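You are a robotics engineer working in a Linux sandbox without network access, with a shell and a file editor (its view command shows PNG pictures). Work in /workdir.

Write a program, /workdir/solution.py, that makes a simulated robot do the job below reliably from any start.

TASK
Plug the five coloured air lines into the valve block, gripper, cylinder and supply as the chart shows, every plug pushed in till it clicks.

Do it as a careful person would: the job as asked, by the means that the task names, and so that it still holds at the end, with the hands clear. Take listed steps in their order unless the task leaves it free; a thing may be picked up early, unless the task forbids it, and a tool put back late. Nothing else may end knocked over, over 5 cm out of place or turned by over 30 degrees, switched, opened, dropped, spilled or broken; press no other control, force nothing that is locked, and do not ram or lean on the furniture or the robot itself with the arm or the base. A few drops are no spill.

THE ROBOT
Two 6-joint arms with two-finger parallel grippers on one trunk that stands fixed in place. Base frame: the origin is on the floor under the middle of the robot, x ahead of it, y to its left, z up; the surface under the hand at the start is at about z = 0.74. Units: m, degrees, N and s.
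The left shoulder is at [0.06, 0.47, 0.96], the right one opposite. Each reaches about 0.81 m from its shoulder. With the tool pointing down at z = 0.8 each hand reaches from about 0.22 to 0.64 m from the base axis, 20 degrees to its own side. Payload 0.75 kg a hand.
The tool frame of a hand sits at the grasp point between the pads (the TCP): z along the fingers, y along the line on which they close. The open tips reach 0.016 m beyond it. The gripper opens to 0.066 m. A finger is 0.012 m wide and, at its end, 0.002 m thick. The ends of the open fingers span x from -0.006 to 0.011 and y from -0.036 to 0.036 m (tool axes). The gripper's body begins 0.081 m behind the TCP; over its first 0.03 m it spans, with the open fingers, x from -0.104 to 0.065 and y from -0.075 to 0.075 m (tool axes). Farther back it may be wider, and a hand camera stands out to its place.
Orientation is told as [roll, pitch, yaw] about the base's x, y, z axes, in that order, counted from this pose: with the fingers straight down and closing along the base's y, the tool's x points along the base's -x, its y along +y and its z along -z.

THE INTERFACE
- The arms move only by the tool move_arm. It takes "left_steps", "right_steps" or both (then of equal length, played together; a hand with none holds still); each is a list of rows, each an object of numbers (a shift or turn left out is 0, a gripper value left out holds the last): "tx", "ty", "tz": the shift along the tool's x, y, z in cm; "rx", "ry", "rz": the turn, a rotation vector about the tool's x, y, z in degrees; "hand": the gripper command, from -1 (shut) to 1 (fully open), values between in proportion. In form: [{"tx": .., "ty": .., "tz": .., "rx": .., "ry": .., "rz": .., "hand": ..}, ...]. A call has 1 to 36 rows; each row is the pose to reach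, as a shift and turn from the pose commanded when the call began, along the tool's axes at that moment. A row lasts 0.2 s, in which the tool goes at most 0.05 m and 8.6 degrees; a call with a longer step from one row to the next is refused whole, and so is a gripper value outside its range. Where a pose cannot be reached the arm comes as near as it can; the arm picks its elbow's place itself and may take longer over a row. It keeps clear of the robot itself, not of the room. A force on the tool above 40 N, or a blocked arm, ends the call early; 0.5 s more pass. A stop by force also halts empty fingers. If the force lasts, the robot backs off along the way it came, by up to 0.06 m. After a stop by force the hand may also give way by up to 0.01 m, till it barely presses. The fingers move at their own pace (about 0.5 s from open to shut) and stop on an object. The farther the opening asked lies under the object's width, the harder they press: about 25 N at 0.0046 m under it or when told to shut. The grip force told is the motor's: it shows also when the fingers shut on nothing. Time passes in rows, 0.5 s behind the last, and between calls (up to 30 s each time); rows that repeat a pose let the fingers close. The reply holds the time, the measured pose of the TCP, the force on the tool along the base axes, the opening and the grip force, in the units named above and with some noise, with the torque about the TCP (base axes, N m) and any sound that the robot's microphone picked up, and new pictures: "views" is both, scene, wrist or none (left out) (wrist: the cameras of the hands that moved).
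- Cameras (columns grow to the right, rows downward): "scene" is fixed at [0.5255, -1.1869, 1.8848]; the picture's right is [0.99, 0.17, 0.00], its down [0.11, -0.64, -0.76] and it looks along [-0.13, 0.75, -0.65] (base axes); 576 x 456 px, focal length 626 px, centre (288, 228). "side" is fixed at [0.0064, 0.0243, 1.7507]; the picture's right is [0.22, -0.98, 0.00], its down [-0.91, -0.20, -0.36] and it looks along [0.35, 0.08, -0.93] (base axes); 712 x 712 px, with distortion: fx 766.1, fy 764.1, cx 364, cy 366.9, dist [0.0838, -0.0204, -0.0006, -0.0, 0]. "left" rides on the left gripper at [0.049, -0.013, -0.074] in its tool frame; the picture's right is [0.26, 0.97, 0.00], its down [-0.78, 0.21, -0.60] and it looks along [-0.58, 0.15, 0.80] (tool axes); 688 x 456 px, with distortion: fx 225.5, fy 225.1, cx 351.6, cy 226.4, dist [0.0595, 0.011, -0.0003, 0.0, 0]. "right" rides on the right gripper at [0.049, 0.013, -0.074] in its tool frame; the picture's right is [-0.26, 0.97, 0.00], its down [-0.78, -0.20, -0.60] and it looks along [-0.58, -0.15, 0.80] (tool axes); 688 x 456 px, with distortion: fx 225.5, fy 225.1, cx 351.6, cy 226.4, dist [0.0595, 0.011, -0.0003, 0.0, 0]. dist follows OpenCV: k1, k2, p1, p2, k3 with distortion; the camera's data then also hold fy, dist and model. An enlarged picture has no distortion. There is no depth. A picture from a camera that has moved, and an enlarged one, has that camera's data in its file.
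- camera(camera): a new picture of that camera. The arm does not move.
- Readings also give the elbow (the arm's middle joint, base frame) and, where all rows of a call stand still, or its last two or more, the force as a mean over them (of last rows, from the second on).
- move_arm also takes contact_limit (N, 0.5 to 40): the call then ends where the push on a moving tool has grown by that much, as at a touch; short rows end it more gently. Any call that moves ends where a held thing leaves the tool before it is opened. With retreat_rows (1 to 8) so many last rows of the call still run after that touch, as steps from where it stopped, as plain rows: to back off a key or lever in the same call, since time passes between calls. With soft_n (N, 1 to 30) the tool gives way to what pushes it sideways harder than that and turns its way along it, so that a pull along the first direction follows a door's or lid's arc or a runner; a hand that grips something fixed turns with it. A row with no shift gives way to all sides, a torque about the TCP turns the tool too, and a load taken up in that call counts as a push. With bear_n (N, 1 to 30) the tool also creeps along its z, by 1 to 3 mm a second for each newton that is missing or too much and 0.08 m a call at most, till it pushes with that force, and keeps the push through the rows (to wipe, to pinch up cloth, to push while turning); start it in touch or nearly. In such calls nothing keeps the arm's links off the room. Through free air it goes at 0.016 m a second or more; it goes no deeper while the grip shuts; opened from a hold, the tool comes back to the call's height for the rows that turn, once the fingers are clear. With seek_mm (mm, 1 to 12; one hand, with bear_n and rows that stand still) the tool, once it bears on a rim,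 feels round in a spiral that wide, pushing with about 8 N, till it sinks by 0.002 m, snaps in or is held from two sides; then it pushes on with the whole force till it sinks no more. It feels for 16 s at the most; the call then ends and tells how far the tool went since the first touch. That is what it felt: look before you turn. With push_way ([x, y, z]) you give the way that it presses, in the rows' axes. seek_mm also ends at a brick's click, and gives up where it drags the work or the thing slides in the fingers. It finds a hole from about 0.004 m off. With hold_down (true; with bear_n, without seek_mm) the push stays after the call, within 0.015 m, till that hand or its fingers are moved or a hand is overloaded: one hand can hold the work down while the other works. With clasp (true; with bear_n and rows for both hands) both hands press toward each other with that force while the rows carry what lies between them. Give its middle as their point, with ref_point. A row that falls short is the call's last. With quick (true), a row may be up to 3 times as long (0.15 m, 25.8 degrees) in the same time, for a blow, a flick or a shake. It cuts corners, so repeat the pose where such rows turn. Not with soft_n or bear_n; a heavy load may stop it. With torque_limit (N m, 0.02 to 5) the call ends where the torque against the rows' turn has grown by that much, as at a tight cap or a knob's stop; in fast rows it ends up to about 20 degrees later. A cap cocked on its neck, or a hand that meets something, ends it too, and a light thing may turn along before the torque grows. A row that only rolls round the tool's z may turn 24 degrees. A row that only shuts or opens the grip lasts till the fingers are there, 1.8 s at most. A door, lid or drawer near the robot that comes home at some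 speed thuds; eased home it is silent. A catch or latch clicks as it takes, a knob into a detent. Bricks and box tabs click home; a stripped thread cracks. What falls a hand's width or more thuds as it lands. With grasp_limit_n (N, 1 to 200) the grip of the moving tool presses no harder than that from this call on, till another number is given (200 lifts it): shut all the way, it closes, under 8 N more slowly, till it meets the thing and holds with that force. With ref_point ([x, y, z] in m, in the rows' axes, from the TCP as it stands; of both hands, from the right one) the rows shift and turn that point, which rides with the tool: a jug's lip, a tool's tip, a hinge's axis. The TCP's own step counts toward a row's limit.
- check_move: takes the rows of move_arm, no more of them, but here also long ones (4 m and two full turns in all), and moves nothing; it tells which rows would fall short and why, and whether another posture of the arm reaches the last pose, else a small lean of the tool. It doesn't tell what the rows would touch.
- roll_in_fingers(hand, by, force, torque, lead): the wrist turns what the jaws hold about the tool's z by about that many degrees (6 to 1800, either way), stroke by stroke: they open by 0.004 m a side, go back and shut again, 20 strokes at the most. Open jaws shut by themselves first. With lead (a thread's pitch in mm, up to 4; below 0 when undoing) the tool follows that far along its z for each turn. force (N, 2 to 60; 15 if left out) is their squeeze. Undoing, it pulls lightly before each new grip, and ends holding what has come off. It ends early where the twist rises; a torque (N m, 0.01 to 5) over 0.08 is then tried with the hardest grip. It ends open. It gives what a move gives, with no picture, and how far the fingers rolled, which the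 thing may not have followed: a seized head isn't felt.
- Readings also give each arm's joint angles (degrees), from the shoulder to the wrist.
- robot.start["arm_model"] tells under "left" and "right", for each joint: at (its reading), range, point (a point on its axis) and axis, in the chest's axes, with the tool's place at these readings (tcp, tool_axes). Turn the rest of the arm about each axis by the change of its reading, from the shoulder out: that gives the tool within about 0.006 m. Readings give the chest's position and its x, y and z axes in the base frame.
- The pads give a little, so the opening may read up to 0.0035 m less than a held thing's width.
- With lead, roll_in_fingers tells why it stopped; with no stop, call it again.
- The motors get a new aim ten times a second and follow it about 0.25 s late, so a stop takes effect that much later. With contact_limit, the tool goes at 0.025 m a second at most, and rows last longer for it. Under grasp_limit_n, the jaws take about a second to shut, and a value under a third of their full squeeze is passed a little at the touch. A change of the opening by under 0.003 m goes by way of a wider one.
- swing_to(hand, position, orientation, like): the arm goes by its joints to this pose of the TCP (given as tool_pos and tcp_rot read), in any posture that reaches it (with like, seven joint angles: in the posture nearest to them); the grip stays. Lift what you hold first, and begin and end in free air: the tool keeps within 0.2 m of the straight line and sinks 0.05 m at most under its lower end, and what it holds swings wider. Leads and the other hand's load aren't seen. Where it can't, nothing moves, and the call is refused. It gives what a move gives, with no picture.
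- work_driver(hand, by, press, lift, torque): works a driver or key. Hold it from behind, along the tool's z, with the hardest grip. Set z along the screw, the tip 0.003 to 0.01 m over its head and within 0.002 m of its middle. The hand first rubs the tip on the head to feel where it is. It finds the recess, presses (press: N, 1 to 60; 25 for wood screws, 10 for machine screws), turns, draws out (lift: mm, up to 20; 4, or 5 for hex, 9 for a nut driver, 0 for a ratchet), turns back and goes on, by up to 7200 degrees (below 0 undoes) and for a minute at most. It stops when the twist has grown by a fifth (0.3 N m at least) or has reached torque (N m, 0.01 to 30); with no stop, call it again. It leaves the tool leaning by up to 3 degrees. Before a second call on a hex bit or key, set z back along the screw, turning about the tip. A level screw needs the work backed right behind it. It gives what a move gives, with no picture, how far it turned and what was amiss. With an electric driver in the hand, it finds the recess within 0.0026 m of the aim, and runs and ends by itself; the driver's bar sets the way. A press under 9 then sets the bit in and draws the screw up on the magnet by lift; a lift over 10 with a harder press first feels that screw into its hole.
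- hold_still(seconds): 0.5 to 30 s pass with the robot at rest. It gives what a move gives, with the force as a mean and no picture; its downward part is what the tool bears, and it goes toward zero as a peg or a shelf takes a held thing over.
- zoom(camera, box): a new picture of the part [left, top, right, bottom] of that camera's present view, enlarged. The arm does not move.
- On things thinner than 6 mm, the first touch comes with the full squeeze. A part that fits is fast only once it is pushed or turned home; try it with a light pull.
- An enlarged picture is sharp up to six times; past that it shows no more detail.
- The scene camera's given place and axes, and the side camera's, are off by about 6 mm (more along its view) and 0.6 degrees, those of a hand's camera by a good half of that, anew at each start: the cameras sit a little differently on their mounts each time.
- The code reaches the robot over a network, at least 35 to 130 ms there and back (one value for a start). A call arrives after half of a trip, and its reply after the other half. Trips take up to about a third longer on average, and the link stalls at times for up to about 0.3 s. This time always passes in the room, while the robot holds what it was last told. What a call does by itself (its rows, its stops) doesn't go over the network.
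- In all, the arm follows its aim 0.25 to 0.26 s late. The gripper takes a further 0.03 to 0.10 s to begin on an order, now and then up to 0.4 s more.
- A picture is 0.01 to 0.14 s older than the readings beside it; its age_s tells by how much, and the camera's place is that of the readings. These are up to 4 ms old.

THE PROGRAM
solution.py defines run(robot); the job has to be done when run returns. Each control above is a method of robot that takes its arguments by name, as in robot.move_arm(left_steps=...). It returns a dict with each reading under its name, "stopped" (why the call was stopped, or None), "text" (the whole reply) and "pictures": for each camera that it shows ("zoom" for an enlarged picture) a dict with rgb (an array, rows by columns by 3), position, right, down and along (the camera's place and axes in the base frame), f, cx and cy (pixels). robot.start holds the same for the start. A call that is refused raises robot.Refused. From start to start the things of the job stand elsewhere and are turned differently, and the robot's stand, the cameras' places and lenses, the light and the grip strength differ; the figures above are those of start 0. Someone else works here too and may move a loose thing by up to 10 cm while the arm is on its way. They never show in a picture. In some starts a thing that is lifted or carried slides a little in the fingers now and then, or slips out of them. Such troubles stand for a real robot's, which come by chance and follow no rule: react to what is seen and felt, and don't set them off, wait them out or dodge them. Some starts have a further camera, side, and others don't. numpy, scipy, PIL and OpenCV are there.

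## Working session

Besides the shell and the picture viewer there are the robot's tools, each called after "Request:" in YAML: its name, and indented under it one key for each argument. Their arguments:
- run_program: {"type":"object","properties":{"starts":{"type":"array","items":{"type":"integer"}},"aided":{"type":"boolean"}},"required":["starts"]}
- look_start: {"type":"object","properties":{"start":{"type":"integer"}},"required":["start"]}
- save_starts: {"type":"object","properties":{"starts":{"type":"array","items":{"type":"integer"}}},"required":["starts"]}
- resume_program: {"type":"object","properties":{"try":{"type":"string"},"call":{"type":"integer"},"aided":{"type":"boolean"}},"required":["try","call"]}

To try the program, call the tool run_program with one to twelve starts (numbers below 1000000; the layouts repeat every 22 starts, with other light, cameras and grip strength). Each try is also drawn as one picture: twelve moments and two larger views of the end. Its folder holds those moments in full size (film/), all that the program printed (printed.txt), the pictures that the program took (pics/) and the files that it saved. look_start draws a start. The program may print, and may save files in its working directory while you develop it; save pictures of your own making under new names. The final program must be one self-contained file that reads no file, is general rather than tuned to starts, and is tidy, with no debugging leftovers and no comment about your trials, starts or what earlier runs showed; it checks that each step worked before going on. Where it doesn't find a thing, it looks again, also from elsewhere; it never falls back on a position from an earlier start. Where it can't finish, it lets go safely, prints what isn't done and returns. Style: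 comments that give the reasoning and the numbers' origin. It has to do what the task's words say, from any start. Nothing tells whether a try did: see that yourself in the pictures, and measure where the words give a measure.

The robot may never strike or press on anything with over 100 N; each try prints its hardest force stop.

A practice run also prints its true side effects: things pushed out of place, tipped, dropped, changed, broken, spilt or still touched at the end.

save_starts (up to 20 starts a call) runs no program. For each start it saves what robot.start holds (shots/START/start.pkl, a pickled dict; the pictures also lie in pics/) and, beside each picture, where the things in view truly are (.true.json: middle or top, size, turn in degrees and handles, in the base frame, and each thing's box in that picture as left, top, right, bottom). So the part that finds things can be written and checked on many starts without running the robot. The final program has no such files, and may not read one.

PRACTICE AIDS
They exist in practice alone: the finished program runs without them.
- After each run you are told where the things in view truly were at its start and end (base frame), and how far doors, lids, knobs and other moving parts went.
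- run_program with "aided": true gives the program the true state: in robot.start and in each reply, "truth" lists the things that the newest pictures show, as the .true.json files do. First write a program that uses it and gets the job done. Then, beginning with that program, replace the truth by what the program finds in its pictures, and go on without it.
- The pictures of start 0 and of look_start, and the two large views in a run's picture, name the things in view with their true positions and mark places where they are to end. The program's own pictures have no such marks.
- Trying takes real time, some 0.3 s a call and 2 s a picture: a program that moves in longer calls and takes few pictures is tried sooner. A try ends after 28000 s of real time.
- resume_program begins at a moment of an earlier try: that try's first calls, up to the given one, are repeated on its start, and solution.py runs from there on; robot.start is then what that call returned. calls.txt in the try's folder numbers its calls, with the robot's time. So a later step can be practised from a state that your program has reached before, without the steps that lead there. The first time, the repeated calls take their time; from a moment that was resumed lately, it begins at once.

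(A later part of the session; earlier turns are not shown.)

```bash
cd /workdir && cat src/70_work.py src/45_room.py src/40_plugs.py
```

```text
# ---- Taking, laying down and plugging in -----------------------------------------------------------

CARRY = np.array([0, 0, 0.06])    # over the hoses that stand out of the ports


def look_at_plug(arm, colour, state):
    """From just above, where the plug lies that is expected about here."""
    sight = sight_of(arm.look(HOVER_BOX), colour)
    rough, likeness = plug_near(*sight[:2], state, 0.014, state[3] + np.radians([-20, -10, 0, 10, 20]))
    # The likeness is vague along the plug, so the outline is fitted from several places there.
    starts = [rough + [*along * plug_axes(rough)[:, 0], 0, 0, 0] for along in (0, -0.004, 0.004)]
    exact, share = max((fit_outline([sight], plug_parts, start, np.array([0.002, 0.002, 0.001, 0.1, 0.05, 0.1]),
                                    (0.003, 0.002, 0.0015, 0.001, 0.001)) for start in starts), key=lambda fit: fit[1])
    if likeness < (0.5 if share > 0.4 else 0.8):    # without a fitting outline it must be very like a plug
        raise Failed(f"the {colour} plug is not where it was seen")
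    return exact if share > 0.4 else rough


def look_at_hose(arm, colour, state):
    """Likewise for a piece of hose: the 20 mm strip that has its colour, with none beside it."""
    view = arm.look(HOVER_BOX)
    image = coloured(view, colour)
    strip = np.array([[[x, y, 0] for x in np.linspace(-0.01, 0.01, 9)] for y in (-0.0012, 0.0012, -0.0042, 0.0042)])
    states = [np.array([*state[:3] + side * plug_axes(state)[:, 1], state[3] + twist, 0, 0])
              for side in np.arange(-0.008, 0.0081, 0.0005) for twist in np.radians([-18, -12, -6, 0, 6, 12, 18])]
    pixels = view.project(np.array([near[:3] + strip @ plug_axes(near).T for near in states]))
    likeness = sample(image * view.seen, pixels).mean(2) @ [0.5, 0.5, -0.3, -0.3]
    if likeness.max() < 0.5:
        raise Failed(f"the {colour} hose is not where it was seen")
    return np.mean([near for near, like in zip(states, likeness) if like > likeness.max() - 0.03], 0)


def look_at_hold(hold, colour):
    """Measure how the plug sits in the fingers: by its flats or by its edges. The pads keep it
    centred and straight, so it can only slide and pitch; if it plainly has, the fit is begun anew."""
    view = hold.view = hold.arm.look(GRIP_BOX)
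    sights = [sight_of(view, colour)]
    doubt, reaches = np.array([0.0015, 0.0004, 0.0015, 0.015, 0.07, 0.1]), (0.004, 0.003, 0.002, 0.001, 0.001, 0.001)
    fit = lambda start: fit_outline(sights, lambda state: hold.parts(view.tool, state), start, doubt, reaches)
    best = lambda changes: max((fit(hold.state + change) for change in changes), key=lambda result: result[1])
    state, share = best([0, 0, 0, 0, 0, roll] for roll in (0, math.pi / 8))
    if share < 0.6:
        slips = itertools.product((0, 0.005, -0.005), (0, 0.003, -0.003), (0, 0.3, -0.3))
        other = fit(best([x, 0, z, 0, pitch, 0] for x, z, pitch in slips)[0])
        if other[1] > share + 0.1:
            state, share = other
    if share < 0.4:
        raise Failed(f"the {colour} plug does not show in the fingers as it should")
    hold.state = state


def look_at_port(room, hold, colour, port):
    """With the plug held before it, where the mouth is; None if it doesn't show."""
    look_at_hold(hold, colour)
    view, mouth = hold.view, room.row.mouth(port)
    seen = view.seen * uncovered(view, hold.parts(view.tool, hold.state, (BODY, *STEEL)))
    pixel, fit = port_near(view, brass(view.rgb), mouth, 0.007, seen)
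    if fit < 0.6:
        return None
    # The picture tells a ray. Along it, the port's height is known better than its distance.
    ray, trust = view.rays(pixel), np.array([1 / 0.002, 0, 1 / 0.001]) ** 2
    return view.place + ray * (ray * trust @ (mouth - view.place)) / (ray * trust @ ray)


def viewpoints(room, hold, port, lean):
    """Places for the plug's middle from which the port shows between the fingers, the best first."""
    row, view = room.row, hold.view
    rim = row.mouth(port) + np.column_stack([np.zeros(24), np.vstack([circle(BORE, 12), circle(0.007, 12)])])
    seen = view.seen * uncovered(view, hold.parts(view.tool, hold.state, (BODY, *STEEL)))
    places = []
    for back, side in itertools.product((0.012, 0.016, 0.021), np.arange(-0.008, 0.0081, 0.002)):
        middle = row.mouth(port) + row.axes @ rx(lean) @ [-NOSE - back, side, 0]
        p, R = hold.pose(middle, row.yaw, lean)
        shown = sample(seen, view.project(view.tool[0] + (rim - p) @ R @ view.tool[1].T)).mean()
        places.append((shown - 5 * back - 10 * abs(side), middle))
    return [middle for _, middle in sorted(places, key=lambda place: -place[0])]


def take(room, colour, grasp):
    """Look once more from just above, go down and close the fingers."""
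    arm = grasp.arm
    p, R = grasp.pose()
    room.make_way(arm)
    arm.grip(LET_GO)
    room.travel(arm, p - HOVER * R[:, 2], R)
    grasp.state = (look_at_hose if grasp.hose else look_at_plug)(arm, colour, grasp.state)
    p, R = grasp.pose()
    arm.settle(p - 0.016 * R[:, 2], R, [0.002, 0.002, 0.004], width=grasp.width)
    arm.settle(p, R, [0.002, 0.002, 0.0012], step=0.008)
    if grasp.hose:    # a light push on the table lets the hand sink as a leaning finger closes and so rises
        arm.slide(arm.pose()[0] - [0, 0, 0.003], R)
        if arm.force[2] > 16:    # near its shoulder the arm is stiff, and the fingers would jam on the table
            arm.relax()
    stopped = arm.grip(0)
    # The pads give up to 2 mm on the 14 mm plug and up to 3.5 mm on the 5 mm hose.
    if stopped or abs(arm.width - (0.0033 if grasp.hose else 0.0133)) > 0.0022:
        arm.grip(grasp.width)
        raise Failed(f"the fingers did not close on the {colour} {'hose' if grasp.hose else 'plug'} alone")
    if grasp.hose:
        arm.grip(0, 3)    # held this lightly, a hose that snags slips out before it pulls a plug (10 N)


def lay_down(room, grasp, state, height=0.03):
    """Carry what is held to where it is to lie, and let go 2 mm over the table."""
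    arm = grasp.arm
    p, R = grasp.pose(state)
    room.travel(arm, p + [0, 0, height], R)
    arm.slide(p + [0, 0, 0.002], R, step=0.012, may_stop=True)
    arm.grip(grasp.width)


def push_home(arm, p, R, way):
    """From just before the pose with the nipple at the mouth, push in with a rising force till
    it clicks. The latch takes some 12 N, and the joints' friction up to as much again; the robot
    stops at 40 N. Friction lets the joints follow unevenly, so the aim is moved against any drift."""
    depth = lambda: (arm.pose()[0] - p) @ way
    drift = lambda: arm.pose()[0] - p - depth() * way
    clicked = lambda: "snap" in arm.heard
    aim, arm.heard = p.copy(), ""
    for approaches_left in (2, 1, 0):
        arm.follow([arm.joints_for(aim + ahead * way, R) for ahead in (-0.001, 0.002)])
        if np.linalg.norm(drift()) < 0.0014 or depth() > 0.0012 or not approaches_left:
            break
        aim -= 0.4 * drift()
        arm.slide(aim - 0.005 * way, R)
    lead = arm.aim - arm.joints_for(aim + 0.002 * way, R)
    for ahead, force in ((5, 6), (8, 12), (9, 16), (10, 20), (11, 24), (11, 27), (11, 29)):    # mm and N
        aim = p + np.clip(aim - p - 0.6 * drift(), -0.0025, 0.0025)    # a drift that lasts is the bore's own place
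        joints = arm.joints_for(aim + ahead / 1000 * way, R)
        stopped = arm.command([joints + lead + arm.give(joints, force * way)])
        if clicked() or stopped or force > 10 and depth() < 0.002:    # the last: on the rim
            break
    arm.relax()
    return clicked()


def plug_in(room, colour, grasp, port):
    """Lift a plug that has been taken, carry it to its port and push it in till it clicks."""
    arm, row, hold = grasp.arm, room.row, grasp.hold()
    way = row.axes[:, 0]
    p, R = arm.pose()
    hold.state[[0, 2]] = ((grasp.state[:3] - p) @ R @ DOWN)[[0, 2]]
    arm.slide(p - CARRY[2] * R[:, 2], R, step=0.015)
    look_at_hold(hold, colour)

    def best_lean():
        best = lean_at_port(room, hold, port)
        if best is None:
            raise Failed(f"the {colour} plug sits in the fingers so that it can't reach {port}")
        return best[1]

    room.travel(arm, *hold.pose(row.mouth(port) + STAND_OFF, row.yaw, best_lean()))
    # The port's distance from the camera is the least certain, so that is what further attempts
    # vary. To take it as too near does less harm: the plug then comes high, and sags as it goes in.
    for attempt, nearer in enumerate((0.0012, 0.0032, -0.0008, 0.005)):
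        lean, before = best_lean(), hold.state
        arm.slide(*hold.pose(viewpoints(room, hold, port, lean)[2 * attempt], row.yaw, lean))
        mouth = look_at_port(room, hold, colour, port)
        if mouth is None or abs(hold.state[4] - before[4]) > 0.1:
            continue
        p, R = hold.pose(mouth + nearer * unit(hold.view.place - mouth) - NOSE * way, row.yaw, lean)
        arm.settle(p - 0.004 * way, R, [0.002, 0.0012, 0.0015])
        if push_home(arm, p, R, way):
            room.seated.add(port)
            arm.grip(LET_GO)
            return
        arm.slide(p - 0.014 * way, R, step=0.008)
    raise Failed(f"the {colour} plug did not click into {port}")


def look_at_seat(room, arm, colour, port):
    """From just above, a seated plug's state and how far it stands out; None if it doesn't show.
    The port is measured in the same picture, so the camera's own error cancels."""
    row, view = room.row, arm.look(HOVER_BOX)
    way, mouth, sights = row.axes[:, 0], row.mouth(port), [sight_of(view, colour)]
    starts = [[*mouth + (SEATED - out) * way, row.yaw, 0, roll] for out in (0, 0.004, 0.008) for roll in (0, math.pi / 8)]
    state, share = max((fit_outline(sights, plug_parts, start, np.array([0.003, 0.002, 0.0001, 0.08, 0.03, 0.1]),
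                                    (0.003, 0.002, 0.0015, 0.001, 0.001)) for start in starts), key=lambda fit: fit[1])
    if share < 0.3:
        return None
    seen = view.seen * uncovered(view, plug_parts(state, (BODY, STEEL[0])))
    pixel, fit = port_near(view, brass(view.rgb), mouth, 0.004, seen)
    return state, ((view.on_level(pixel, PORT_Z) if fit > 0.6 else mouth) - state[:3]) @ way + SEATED


def seat_grasp(room, arms, port):
    """The best way to take a plug that is in its port."""
    state, options, room = room.row.seat(port), [], copy.copy(room)
    room.seated = room.seated - {port}    # that plug itself is no obstacle
    for arm, tilt in itertools.product(arms, np.radians([20, 28, 36])):
        best = lean_at_port(room, Grasp(arm, state, tilt).hold(), port)
        if best:
            options.append((best[0] + tilt + 0.2 * (arm is not room.working), Grasp(arm, state, tilt, best[1], LET_GO)))
    if not options:
        raise Failed(f"no hand reaches {port}")
    return min(options, key=lambda option: option[0])[1]


def check_seat(room, arms, port):
    """Look closely at a plug that has clicked, and press it home again if a hose has tugged it back."""
    colour = next(colour for colour in LINES if port in LINES[colour])
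    grasp, way = seat_grasp(room, arms, port), room.row.axes[:, 0]
    arm = grasp.arm
    for presses_left in (2, 1, 0):
        p, R = grasp.pose()
        for aside in (0, 0.015, -0.015):    # a hose may arch over it
            room.travel(arm, p + R @ [0, aside, -HOVER - abs(aside)], R, LET_GO)
            seen = look_at_seat(room, arm, colour, port)
            if seen:
                break
        if seen is None or seen[1] < 0.0013 or not presses_left:    # its play in the bore may look like that much
            break
        p, R = grasp.pose(seen[0])
        arm.settle(p - 0.016 * R[:, 2], R, [0.002, 0.002, 0.004])
        arm.settle(p, R, [0.002, 0.0012, 0.002], step=0.008)
        arm.grip(0)
        lead, joints = arm.aim - arm.joints, arm.joints_for(arm.pose()[0] + seen[1] * way, R)
        for force in (12, 18, 22):
            if arm.command([joints + lead + arm.give(joints, force * way)]):
                break
        arm.relax()
        arm.grip(LET_GO)
        arm.back_off(HOVER)
    if seen is None or seen[1] > 0.003:    # the latch lets go at 3 mm
        room.seated.remove(port)
# ---- Keeping clear ---------------------------------------------------------------------------------

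# The units as boxes, measured in mm: from and to, behind the mouths, along the row and over the table.
UNITS = np.array([
    [3, 70, -29, 29, 0, 6], [9, 56, -21, 21, 0, 71], [8, 60, -21, 21, 71, 130],     # supply and gauge
    [3, 70, 47, 154, 0, 6], [9, 56, 56, 146, 0, 71], [20, 44, 72, 129, 71, 112],    # gripper and jaws
    [3, 70, 173, 410, 0, 6], [9, 56, 183, 401, 0, 71],                              # valve block
    [14, 52, 197, 260, 71, 98], [14, 52, 323, 386, 71, 98],                         # its coils and buttons
    [3, 70, 441, 592, 0, 6], [8, 58, 446, 587, 0, 75], [24, 42, 587, 620, 30, 50],  # cylinder and rod
] + [[0, 9, 1000 * along - 9, 1000 * along + 9, 31, 49] for along in ALONG]) / 1000
# Where the hand has no business: the chart behind the units, and the next bench.
BEYOND = np.array([[105, 400, -300, 900, 0, 300], [-400, 400, 800, 1200, 0, 300]]) / 1000


class Room:
    """What a hand must not touch: the units, the plugs that are in, and the other arm."""

    def __init__(self):
        self.row = None
        self.seated = set()     # ports whose plugs have clicked
        self.working = None     # the arm that is over the table; the other one rests

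    def boxes(self):
        plugs = [[-0.04, 0, PORTS[port] - 0.008, PORTS[port] + 0.008, 0.032, 0.048] for port in self.seated]
        return np.vstack([UNITS, np.reshape(plugs, (-1, 6))])

    def solids(self):
        return [self.row.world(np.array([[x, -along, z] for x in b[:2] for along in b[2:4] for z in b[4:]]))
                for b in self.boxes()]

    def clearance(self, arm, p, R, width):
        """The hand's least distance from all that; only the fingers may come near the table."""
        fingers, rest = hand_points(round(width, 3), arm.own)
        points = self.row.local(np.vstack([fingers, rest]) @ R.T + p) * [1, -1, 1]
        boxes = np.vstack([self.boxes(), BEYOND])
        low, high = boxes[:, ::2], boxes[:, 1::2]
        near = np.maximum(low - points.max(0), points.min(0) - high).max(1) < 0.03
        outside = np.maximum(np.maximum(low[near] - points[:, None], points[:, None] - high[near]), 0)
        return min(math.sqrt((outside ** 2).sum(2).min(initial=0.03 ** 2)), points[len(fingers):, 2].min() - 0.015)

    def make_way(self, arm):
        """Send the other arm to rest before this one works."""
        if self.working not in (None, arm):
            self.travel(self.working, *self.working.rest)
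        self.working = arm

    def travel(self, arm, p, R, width=None):
        """Through free air: the TCP goes straight, so a held line is never stretched on the way,
        and the hand turns as its joints would by themselves, which keeps them in their ranges.
        Where that comes too near to anything, the way bows up and back."""
        self.make_way(arm)
        start, goal = arm.pose()[0], arm.joints_for(p, R)
        count = max(arm.rows_to(p, R, 0.04), int(np.abs(goal - arm.joints).max() / math.radians(9)))
        widest = max(arm.width, width or 0)
        enough = min(0.015, *(self.clearance(arm, *arm.pose(joints), widest) - 0.001 for joints in (arm.joints, goal)))
        ways = []
        for back, up in ((0, 0), (0, 0.03), (0.03, 0.03), (0.03, 0.07), (0.07, 0.07), (0.07, 0.12), (0.12, 0.12)):
            path = []
            for t in eased(count):
                even = arm.joints + t * (goal - arm.joints)
                bow = math.sin(math.pi * t) * np.array([-back, 0, up])
                joints = arm.joints_for(start + t * (p - start) + bow, arm.pose(even)[1])
                path.append(np.clip(even + wrap(joints - even), *arm.chain.range.T))
            ways.append((min(self.clearance(arm, *arm.pose(joints), widest) for joints in path), path))
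            if ways[-1][0] > enough:
                break
        arm.follow(max(ways, key=lambda way: way[0])[1], width)
# ---- Finding plugs ---------------------------------------------------------------------------------

HUES = {"red": (0, 10), "yellow": (52, 6), "green": (130, 25), "blue": (215, 15)}    # degrees: middle, half width
NOSE = 0.0225       # from a plug's middle to the end of its nipple


def coloured(view, colour):
    """An image that is 1 where the picture has this line's colour."""
    if colour == "black":    # colourless, and under half as bright as the table
        light = view.rgb.max(2) / np.percentile(view.rgb.max(2), 90)
        return (ramp(light, 0.62, 0.3) * ramp(saturation(view.rgb), 0.3, 0.15)).astype(np.float32)
    full = 0.45 if colour == "green" else 0.6    # the green is duller than the others
    return (hue_near(view.rgb, *HUES[colour]) * ramp(saturation(view.rgb), 0.1, full)).astype(np.float32)


def sight_of(view, colour):
    """A view as fit_outline takes it: the fingers and hoses of other colours may hide the plug."""
    others = np.max([coloured(view, other) for other in HUES if other != colour], 0) > 0.4
    return view, coloured(view, colour), view.seen * ~ndimage.maximum_filter(others, 7)


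def turned(profile, sides):
    """Corners of a solid round the x axis, from (x, distance of its flats from the axis) pairs."""
    angle = 2 * math.pi * (np.arange(sides) + 0.5) / sides
    ring = np.column_stack([0 * angle, np.sin(angle), np.cos(angle)]) / math.cos(math.pi / sides)
    return np.vstack([ring * radius + [x, 0, 0] for x, radius in profile])


def plug_axes(state):
    """A plug's state is its middle, then yaw, pitch (nose down) and roll."""
    return rz(state[3]) @ ry(state[4]) @ rx(state[5])


# A plug about its middle, as fitted to its outline: the eight-sided body and the sleeve of the hose,
# which have the line's colour, and the steel collar and nipple.
BODY = turned([(-0.0139, 0.0062), (-0.0132, 0.0069), (0.0078, 0.0069), (0.0085, 0.0062)], 8)
SLEEVE = turned([(-0.0225, 0.0025), (-0.0139, 0.0038)], 12)
STEEL = turned([(0.0085, 0.0055), (0.0135, 0.0055)], 12), turned([(0.0135, 0.0028), (0.021, 0.0026), (NOSE, 0.001)], 12)


def plug_parts(state, parts=(BODY, SLEEVE)):
    return [state[:3] + part @ plug_axes(state).T for part in parts]


def plug_likeness(view, image, states):
    """How much the picture looks like a lying plug at each (x, y, yaw): about 1 for a plain one.

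    Its body and sleeve must have the colour, some curve behind them too, and what is beside and
    before the body must not. Hidden spots tell nothing either way. The spots are given in mm."""
    def spots(points):
        points = np.array(points, float) / 1000
        flat = (points[..., 0] + 1j * points[..., 1]).ravel() * np.exp(1j * states[:, 2:]) + states[:, :1] + 1j * states[:, 1:2]
        pixels = view.project(np.stack([flat.real, flat.imag, 0 * flat.real + LYING_Z + points[..., 2].ravel()], -1))
        seen = sample(view.seen, pixels)
        return (sample(image, pixels) * seen + 0.35 * (1 - seen)).reshape(len(states), *points.shape[:-1])

    body = spots([(x, y, 0) for x in (-12, -7, -2, 2, 6) for y in (-5, 0, 5)]).mean(1)
    sleeve = spots([(x, 0, 0) for x in (-18, -21, -24)]).mean(1)
    hose = spots([[(-24 - d, bend * d * d, -0.12 * d) for d in range(4, 37, 4)]
                  for bend in np.linspace(-0.02, 0.02, 15)]).mean(2).max(1)
    beside = spots([(x, y, 0) for x in (-22, -12, -3, 6) for y in (-10.5, 10.5)]).mean(1)
    before = spots([(x, y, 0) for x in (15, 19) for y in (-3, 0, 3)]).mean(1)
    return (body + 0.3 * sleeve + 0.3 * hose - 0.7 * beside - 0.5 * before) / 1.6


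def plug_near(view, image, middle, reach, yaws):
    """The lying plug that is most plainly within reach of a point: its state and likeness."""
    shifts = np.linspace(-reach, reach, 1 + 2 * round(reach / 0.002))
    states = np.array(list(itertools.product(middle[0] + shifts, middle[1] + shifts, yaws)))
    likeness = plug_likeness(view, image, states)
    x, y, yaw = states[likeness.argmax()]
    states = np.array(list(itertools.product(x + np.linspace(-0.002, 0.002, 5), y + np.linspace(-0.002, 0.002, 5),
                                             yaw + np.radians([-10, -5, 0, 5, 10]))))
    likeness = plug_likeness(view, image, states)
    x, y, yaw = states[likeness > likeness.max() - 0.015].mean(0)
    return np.array([x, y, LYING_Z, yaw, 0, 0]), likeness.max()
```

```bash
cd /workdir && cat dev/t_first.py dev/lib.py dev/brief.sh dev/sm.sh dev/t_reg.py; ls runs/035_start238/dbg | tr '\n' ' '; echo; ls runs/035_start233/dbg | tr '\n' ' '
```

```text
from lib import *
import time
def show(pl,m):
    if not m: return 'NO MOVE'
    e,g,goal=m; row=pl.room.row
    return f"{e.colour} end{np.round(row.local(np.array([*e.place,0]))[:2]*1e3)} {'hose' if g.hose else 'plug'} {g.arm.side} {np.round(row.local(g.state[:3])[:2]*1e3)} t/l {np.round(np.degrees([g.tilt,g.lean]))} -> {goal if isinstance(goal,str) else np.round(row.local(goal[:3])[:2]*1e3)}"
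for run in sys.argv[1:]:
    run,_,sel=run.partition(':')
    ns=[int(l[1:].split()[0]) for l in open(f'/workdir/runs/{run}/log.txt') if ' scene ' in l]
    for n in map(int,sel.split(',')) if sel else ns[:1]:
        arms,room,views=state_of(run,n); sc=Scene(views,room); t=time.time(); pl=Planner(sc,arms,[],collections.Counter(),float(os.environ.get("NUDGE",0))); m=pl.choose()
        cr=[e.colour[:3]+str(round(1e3*pl.back(e.place))) for E in sc.ends.values() for e in E if not e.port and pl.back(e.place)<0.075 and np.abs(room.row.mouths[:,1]-e.place[1]).min()<0.055]
        cr+=[e.colour[:3]+'@'+str(round(1e3*pl.pinned(e,LINES))) for e in pl.loose if pl.pinned(e,LINES)]
        print(run,n,cr,show(pl,m),f'{time.time()-t:.0f}s',flush=True); save(f's{run[4:]}_{n}',scene_pic(sc,2,m))
"""exec all src parts into this namespace"""
import glob,sys
sys.path.insert(0,'/workdir/dev')
for _f in sorted(glob.glob('/workdir/src/*.py')): exec(compile(open(_f).read(),_f,'exec'))
from logger import read
def save(name,im):
    cv2.imwrite('/workdir/v/'+name+'.png',np.clip(im,0,255).astype(np.uint8)[...,::-1] if im.ndim==3 else np.clip(im,0,255).astype(np.uint8))
def tile(ims,cols,w=None):
    ims=[np.clip(i,0,255).astype(np.uint8) for i in ims]; ims=[np.dstack([i]*3) if i.ndim==2 else i for i in ims]
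    if w: ims=[cv2.resize(i,(w,round(i.shape[0]*w/i.shape[1])),interpolation=cv2.INTER_AREA if w<i.shape[1] else cv2.INTER_CUBIC) for i in ims]
    H=max(i.shape[0] for i in ims);W=max(i.shape[1] for i in ims)
    ims=[cv2.copyMakeBorder(i,0,H-i.shape[0],0,W-i.shape[1],cv2.BORDER_CONSTANT) for i in ims]
    ims+=[np.zeros((H,W,3),np.uint8)]*(-len(ims)%cols)
    return np.vstack([np.hstack(ims[i:i+cols]) for i in range(0,len(ims),cols)])
np.set_printoptions(precision=2,suppress=True,linewidth=170)
class Fake:
    def __init__(s,start): s.start=start; s.pic=None
    def zoom(s,**kw): return {'pictures':{'zoom':s.pic}}
def replay(run):
    """arms and the list of (arm, view, note) of a logged run"""
    L=read('/workdir/runs/'+run); fk=Fake(L[0][2]); A={h:Arm(fk,h) for h in('left','right')}; out=[]
    for n,kw,r in L:
        if n=='zoom': fk.pic=r['pictures']['zoom']; tr=r.get('truth')
        if n=='note:look':
            a=A[kw['h']]; a.width=kw['width']; v=a.look([0,0,1,1]); v.what=kw['what']; v.arm=a; v.truth=tr; v.width=kw['width']; out.append(v)
    return A,out,L
def repose(v):
    a=v.arm; v.place,v.axes=a.camera(v.joints); v.tool=p,R=a.pose(v.joints); v.seen=uncovered(v,[finger(v.width,s)@R.T+p for s in(1,-1)])
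exec(open('/workdir/dev/viz.py').read())
import pickle,os,json
def looks(run):
    """Views of a hooked run, by my call number"""
    d='/workdir/runs/'+run; out={}; files=sorted(glob.glob(d+'/pics/*_zoom.png'),key=lambda f:int(os.path.basename(f).split('_')[0]))
    with open(d+'/looks.pkl','rb') as f:
        for png in files:
            try: l=pickle.load(f)
            except EOFError: break
            l['png']=png; out[l['n']]=l
    return out
def view_of(l):
    v=View(dict(rgb=cv2.imread(l['png'])[...,::-1],f=l['f'],cx=l['centre'][0],cy=l['centre'][1]),l['place'],l['axes'])
    v.joints,v.tool,v.n,v.truth=l['joints'],l['tool'],l['n'],l['truth']; p,R=v.tool
    v.seen=uncovered(v,[finger(l['width'],s)@R.T+p for s in(1,-1)]); return v
def state_of(run,n):
    """arms, room and survey views at the scene made at call n"""
    d='/workdir/runs/'+run; S=pickle.load(open(f'{d}/dbg/{n:03d}_state.pkl','rb'))
    fk=Fake(pickle.load(open('/workdir/shots/0/start.pkl','rb'))); arms=[]
    for dd in S['arms']:
        a=Arm(fk,dd['side']); a.__dict__.update(dd); arms.append(a)
    room=Room(); room.row=Row(*S['row']); room.seated=S['seated']
    line=[l for l in open(d+'/log.txt') if ' scene ' in l and int(l[1:].split()[0])==n][0]
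    LK=looks(run); ns=eval(line[line.index('scene [')+6:line.index(']',line.index('scene ['))+1])
    return arms,room,[view_of(LK[k]) for k in ns]
#!/bin/bash
# brief.sh NNN : one line a try
for d in /workdir/runs/$1_start*; do python3 - $d <<'P'
import sys,re
L=open(sys.argv[1]+'/log.txt').read().splitlines(); o=[]
for l in L:
    n=l[1:].split()[0] if l.startswith('[') else ''
    m=re.search(r'MOVE (\w+) (\w+) .*-> (\S+)',l)
    if m: o.append(m[3] if m[3][0]!='[' else f"{n}:{m[1][:3]}{'H' if m[2]=='hose' else 'P'}")
    elif 'NO MOVE' in l: o.append(n+':NOMOVE')
    elif 'heard' in l and 'snap' not in l: o.append(f"<{n} {l.split('heard ')[1]}>")
    elif 'pushed False' in l: o.append('miss')
    elif 'STOP' in l: o.append(f"<{n} {'slip' if 'left the' in l else 'block' if 'blocked' in l else 'force'}>")
    elif 'SAY' in l and 'All ten' not in l and 'slipped' not in l and 'was stopped' not in l: o.append(f"<{n} {re.sub('Trying again, as the |the |plug ','',l.split('SAY ')[1])[:28]}>")
    elif 'CRASH' in l: o.append('CRASH')
print(sys.argv[1].split('start')[1],' '.join(o))
P
done
#!/bin/bash
# sm.sh run : moves and what was said
grep -E "MOVE|SAY|STOP|CRASH|calibrated|hook error" /workdir/runs/$1/log.txt | sed -E 's/stopped in row/row/; s/\(the readings.*//; s/Trying again, as //; s/ cpu.*//; s/the force on the tool passed its limit at//; s/ +/ /g' | grep -v "SAY the arm was" | cut -c1-130 | head -${2:-1000}
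"""t_reg.py out : the planner's choices on a fixed set of logged scenes"""
from lib import *
o=open(sys.argv[1],'w')
for d in sorted(glob.glob('/workdir/runs/033_start*')):
    run=os.path.basename(d); ns=[int(l[1:].split()[0]) for l in open(d+'/log.txt') if ' scene ' in l]
    for n in (ns[0],ns[3],ns[-5],ns[-4]):
        arms,room,views=state_of(run,n); sc=Scene(views,room); m=Planner(sc,arms,[],collections.Counter(),0).choose()
        e,g,goal=m
        print(run,n,e.colour,g.arm.side,g.hose,np.round(g.state*1e3),round(g.tilt,3),round(g.lean,3),g.width,g.along,goal if isinstance(goal,str) else np.round(goal*1e3),file=o,flush=True)
044_scene.jpg 044_state.pkl 048_hover.jpg 053_hold.jpg 056_hold.jpg 082_scene.jpg 082_state.pkl 086_hover.jpg 092_hold.jpg 095_hold.jpg 111_scene.jpg 111_state.pkl 114_hover.jpg 119_hold.jpg 122_hold.jpg 144_scene.jpg 144_state.pkl 148_hover.jpg 153_hold.jpg 156_hold.jpg 174_scene.jpg 174_state.pkl 178_hover.jpg 189_hold.jpg 192_hold.jpg 212_scene.jpg 212_state.pkl 215_hover.jpg 222_hold.jpg 225_hold.jpg 241_scene.jpg 241_state.pkl 245_hose.jpg 269_scene.jpg 269_state.pkl 282_scene.jpg 282_state.pkl 285_hose.jpg 309_scene.jpg 309_state.pkl 313_hover.jpg 318_hold.jpg 321_hold.jpg 339_scene.jpg 339_state.pkl 343_hover.jpg 349_hold.jpg 352_hold.jpg 370_scene.jpg 370_state.pkl 374_hover.jpg 382_hold.jpg 385_hold.jpg 404_scene.jpg 404_state.pkl 413_scene.jpg 413_state.pkl 422_scene.jpg 422_state.pkl 431_scene.jpg 431_state.pkl 
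044_scene.jpg 044_state.pkl 048_hose.jpg 070_scene.jpg 070_state.pkl 073_hose.jpg 095_scene.jpg 095_state.pkl 099_hover.jpg 118_scene.jpg 118_state.pkl 122_hover.jpg 127_hold.jpg 130_hold.jpg 148_scene.jpg 148_state.pkl 152_hover.jpg 161_hold.jpg 164_hold.jpg 183_scene.jpg 183_state.pkl 187_hover.jpg 192_hold.jpg 195_hold.jpg 213_scene.jpg 213_state.pkl 216_hover.jpg 222_hold.jpg 225_hold.jpg 246_scene.jpg 246_state.pkl 250_hover.jpg 255_hold.jpg 258_hold.jpg 278_scene.jpg 278_state.pkl 281_hover.jpg 286_hold.jpg 289_hold.jpg 306_scene.jpg 306_state.pkl 310_hover.jpg 316_hold.jpg 331_scene.jpg 331_state.pkl 335_hover.jpg 340_hold.jpg 343_hold.jpg 367_scene.jpg 367_state.pkl 370_hover.jpg 375_hold.jpg 378_hold.jpg 398_scene.jpg 398_state.pkl 402_hover.jpg 409_hold.jpg 412_hold.jpg 430_scene.jpg 430_state.pkl 444_scene.jpg 444_state.pkl 453_scene.jpg 453_state.pkl 466_scene.jpg 466_state.pkl 475_scene.jpg 475_state.pkl 484_scene.jpg 484_state.pkl 488_hose.jpg 510_scene.jpg 510_state.pkl 519_scene.jpg 519_state.pkl 528_scene.jpg 528_state.pkl 542_scene.jpg 542_state.pkl 551_scene.jpg 551_state.pkl 560_scene.jpg 560_state.pkl 569_scene.jpg 569_state.pkl 
```

```bash
cd /workdir && cp bak/013/solution.py solution.py && cd dev && cat mo.py viz.py | head -70; python3 mo.py ../v/a.png 2 900 ../runs/035_start233/dbg/{044,070,095,118,148,246}_scene.jpg; python3 mo.py ../v/b.png 2 900 ../runs/035_start233/dbg/{278,306,331,367,398,430}_scene.jpg; ./sm.sh 035_start233
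```

```text
import sys,cv2,numpy as np
# mo.py out cols width files...
out,cols,w=sys.argv[1],int(sys.argv[2]),int(sys.argv[3]); ims=[]
for f in sys.argv[4:]:
    im=cv2.imread(f); im=cv2.resize(im,(w,round(im.shape[0]*w/im.shape[1])),interpolation=cv2.INTER_AREA if w<im.shape[1] else cv2.INTER_CUBIC)
    cv2.putText(im,f.split('/')[-1][:-4],(4,16),0,0.55,(255,0,255),2); ims.append(im)
rows=[]
for i in range(0,len(ims),cols):
    r=ims[i:i+cols]; h=max(x.shape[0] for x in r)
    r=[cv2.copyMakeBorder(x,0,h-x.shape[0],0,0,cv2.BORDER_CONSTANT) for x in r]
    r+= [np.zeros((h,w,3),np.uint8)]*(cols-len(r)); rows.append(np.hstack(r))
cv2.imwrite(out,np.vstack(rows))
def draw(v,solids,im=None,col=(255,0,255)):
    im=np.ascontiguousarray(v.rgb.copy() if im is None else im)
    for c in solids:
        uv=v.project(c); cv2.polylines(im,[cv2.convexHull(np.round(uv*16).astype(np.int32))],True,col,1,8,4)
    return im
def crop(im,c,w,h=None):
    h=h or w; return cv2.getRectSubPix(np.clip(im,0,255).astype(np.uint8),(w,h),(float(c[0]),float(c[1])))
COL={'red':(255,0,0),'yellow':(200,160,0),'green':(0,170,0),'blue':(0,80,255),'black':(0,0,0)}
def scene_pic(sc,k=2,move=None):
    G=cv2.resize(sc.surface([]),None,fx=k,fy=k); src=cv2.resize(sc.source.astype(np.float32),None,fx=k,fy=k,interpolation=0)
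    im=sum(sample(v.rgb,v.project(G))*(src==i)[...,None] for i,v in enumerate(sc.views))
    im=np.ascontiguousarray(im); px=lambda p:np.round((((np.asarray(p)[...,:2]-sc.corner)/CELL+0.5)*k-0.5)[...,::-1]*16).astype(np.int32)
    for c,E in sc.ends.items():
        if E:
            for p in E[0].hose[::2]: cv2.circle(im,tuple(px(p)),20,(255,0,255) if c!='red' else (0,255,255),-1,16,4)
        for p in sc.strays[c]: cv2.circle(im,tuple(px(p)),16,(0,255,255),-1,16,4)
        for e in E:
            if e.state is not None:
                cv2.circle(im,tuple(px(e.state)),16*8*k,COL[c],1,16,4); cv2.line(im,tuple(px(e.state)),tuple(px(e.state[:3]+0.03*plug_axes(e.state)[:,0])),(255,0,255),1,16,4)
            elif e.port is None: cv2.circle(im,tuple(px(e.tail)),16*4*k,(255,128,0),2,16,4)
            else: cv2.circle(im,tuple(px(sc.room.row.mouth(e.port))),16*4*k,COL[c],-1,16,4)
    if move:
        e,g,goal=move; to=sc.room.row.mouth(goal) if isinstance(goal,str) else goal
        cv2.arrowedLine(im,tuple(px(g.state)//16),tuple(px(to)//16),(255,255,255),1,16,0,0.05)
        for st in [g.state]+([] if isinstance(goal,str) else [goal]):
            p,R=g.pose(st)
            for s in(1,-1): cv2.polylines(im,[px((finger(g.width,s)@R.T+p)[:2])],False,(255,120,0),2,16,4)
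    return im[::-1,::-1][:400]
[ 35 66] calibrated [553.4 293.6 7.1] rms 0.29 [8, 8]
[ 44 79] MOVE black hose right [ -15.3 -504.1] -78 t/l [ 5. 22.] w/a [14. 0.] -> [-165. -530.]
[ 70 119] MOVE yellow hose left [ -13.2 -166.7] 80 t/l [ 5. -22.] w/a [14. 0.] -> [ -90. -215.]
[ 95 154] MOVE yellow plug left [ -62. -127.] 91 t/l [ 20. -10.] w/a [22. -3.] -> [-120. -80.]
[118 191] MOVE blue plug left [-138.1 61.7] 75 t/l [20. 0.] w/a [22. -3.] -> CLOSE
[148 231] MOVE blue plug left [-269.6 -444.4] -115 t/l [28. 10.] w/a [22. -3.] -> A
[183 278] MOVE green plug left [-61.3 -38.9] 80 t/l [20. 0.] w/a [22. -3.] -> OPEN
[213 318] MOVE green plug right [-189. -482.2] -100 t/l [28. 10.] w/a [22. -3.] -> B
[246 362] MOVE yellow plug right [-131.7 -551.1] -91 t/l [20. 0.] w/a [22. -3.] -> P
[278 404] MOVE yellow plug left [-116.2 -36. ] 65 t/l [20. 0.] w/a [22. -3.] -> AIR
[306 440] MOVE black plug left [-157.8 -74.4] 57 t/l [36. 0.] w/a [22. -3.] -> D
[321 464] SAY the black plug sits in the fingers so that it can't reach D.
[331 478] MOVE black plug left [-162.3 -50.5] 66 t/l [36. 0.] w/a [22. -3.] -> D
[355 510] STOP row 1 (left hand): the arm was blocked; the commanded pose is now the measured one
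[367 524] MOVE red plug right [-260.9 -594.1] -94 t/l [20. 0.] w/a [22. -3.] -> PULL
[398 565] MOVE red plug right [-240.2 -176.1] 103 t/l [28. 0.] w/a [22. -3.] -> C
[430 608] MOVE black plug right [ -46. -362.1] 15 t/l [12. 28.] w/a [22. -3.] -> PUSH
[434 617] SAY the black plug is not where it was seen.
[444 630] NO MOVE
[453 642] MOVE black plug right [ -45.2 -367.5] 15 t/l [12. 20.] w/a [22. -3.] -> PUSH
[456 647] SAY the black plug is not where it was seen.
[466 659] NO MOVE
[475 671] NO MOVE
[484 683] MOVE black hose right [ -71. -404.2] 50 t/l [5. 0.] w/a [14. 0.] -> [-135. -425.]
[498 703] SAY the fingers did not close on the black hose alone.
[510 718] NO MOVE
[519 729] NO MOVE
[528 741] MOVE black plug right [ -49.6 -395.4] 45 t/l [28. 10.] w/a [18. -3.] -> PUSH
[532 749] SAY the black plug is not where it was seen.
[542 762] NO MOVE
[551 773] NO MOVE
[560 785] NO MOVE
[569 796] NO MOVE
[569 796] SAY Giving up, as no way is left to take the remaining plugs.
[570 800] SAY Not done: black in PUSH.
```

View /workdir/v/a.png

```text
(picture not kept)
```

View /workdir/v/b.png

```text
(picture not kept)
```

```bash
cd /workdir/dev && ./sm.sh 035_start238 | head -24; python3 t_first.py 035_start238:44,82,111 035_start233:183,213,246,306,331; python3 mo.py ../v/a.png 2 900 ../v/sstart238_{44,82,111}.png ../v/sstart233_{183,213,331}.png
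```

```text
[ 35 66] calibrated [547.5 300.4 19. ] rms 0.39 [8, 8]
[ 44 80] MOVE green plug right [-103.3 -559. ] -95 t/l [28. 0.] w/a [22. -3.] -> B
[ 82 130] MOVE yellow plug right [ -61.9 -406.4] -95 t/l [20. 20.] w/a [22. -3.] -> P
[111 171] MOVE yellow plug left [ 8.8 100.1] 84 t/l [ 20. -20.] w/a [22. -3.] -> AIR
[144 215] MOVE blue plug left [-201.9 -17.7] 90 t/l [20. 0.] w/a [22. -3.] -> CLOSE
[174 256] MOVE blue plug left [-265.4 -481.5] -104 t/l [28. 20.] w/a [22. -3.] -> A
[212 306] MOVE black plug right [ -40.6 -472.7] -77 t/l [20. 10.] w/a [22. -3.] -> PUSH
[241 344] MOVE green hose right [ -71.2 -311.6] 5 t/l [20. 12.] w/a [14. 0.] -> [-135. -275.]
[269 382] MOVE green plug left [ -58.8 -265. ] 15 t/l [ 20. -28.] w/a [18. -3.] -> OPEN
[272 388] SAY the green plug is not where it was seen.
[282 401] MOVE black hose right [-137.1 -305.2] 101 t/l [5. 0.] w/a [14. 0.] -> [-165. -545.]
[309 439] MOVE black plug right [ -93.4 -314.3] 44 t/l [ 20. -28.] w/a [18. 1.] -> D
[339 478] MOVE red plug right [-193.4 -574. ] -75 t/l [20. 0.] w/a [22. -3.] -> PULL
[370 519] MOVE red plug right [-262. -184.8] 108 t/l [28. 0.] w/a [22. -3.] -> C
[404 564] NO MOVE
[413 576] NO MOVE
[422 588] NO MOVE
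[431 600] NO MOVE
[431 600] SAY Giving up, as no way is left to take the remaining plugs.
[432 604] SAY Not done: green in OPEN.
035_start238 44 ['yel56', 'gre11', 'bla39', 'gre@25'] green end[-103. -559.] plug right [-103. -559.] t/l [28.  0.] -> B 2s
035_start238 82 ['yel62', 'gre11', 'bla42'] yellow end[ -62. -406.] plug right [ -62. -406.] t/l [20. 20.] -> P 1s
035_start238 111 ['gre57', 'bla39'] yellow end[  9. 100.] plug left [  9. 100.] t/l [ 20. -20.] -> AIR 1s
035_start233 183 ['gre61', 'yel@19', 'yel@15', 'bla@77', 'gre@11'] green end[-61. -39.] plug left [-61. -39.] t/l [20.  0.] -> OPEN 1s
035_start233 213 ['yel@29', 'yel@15', 'bla@97', 'gre@13'] green end[-189. -482.] plug right [-189. -482.] t/l [28. 10.] -> B 1s
035_start233 246 ['yel@25', 'bla@119'] yellow end[-132. -551.] plug right [-132. -551.] t/l [20.  0.] -> P 1s
035_start233 306 ['bla65', 'bla@257'] black end[-158.  -74.] plug left [-158.  -74.] t/l [36.  0.] -> D 1s
035_start233 331 ['bla10', 'bla@299'] black end[-162.  -50.] plug left [-162.  -50.] t/l [36.  0.] -> D 1s
```

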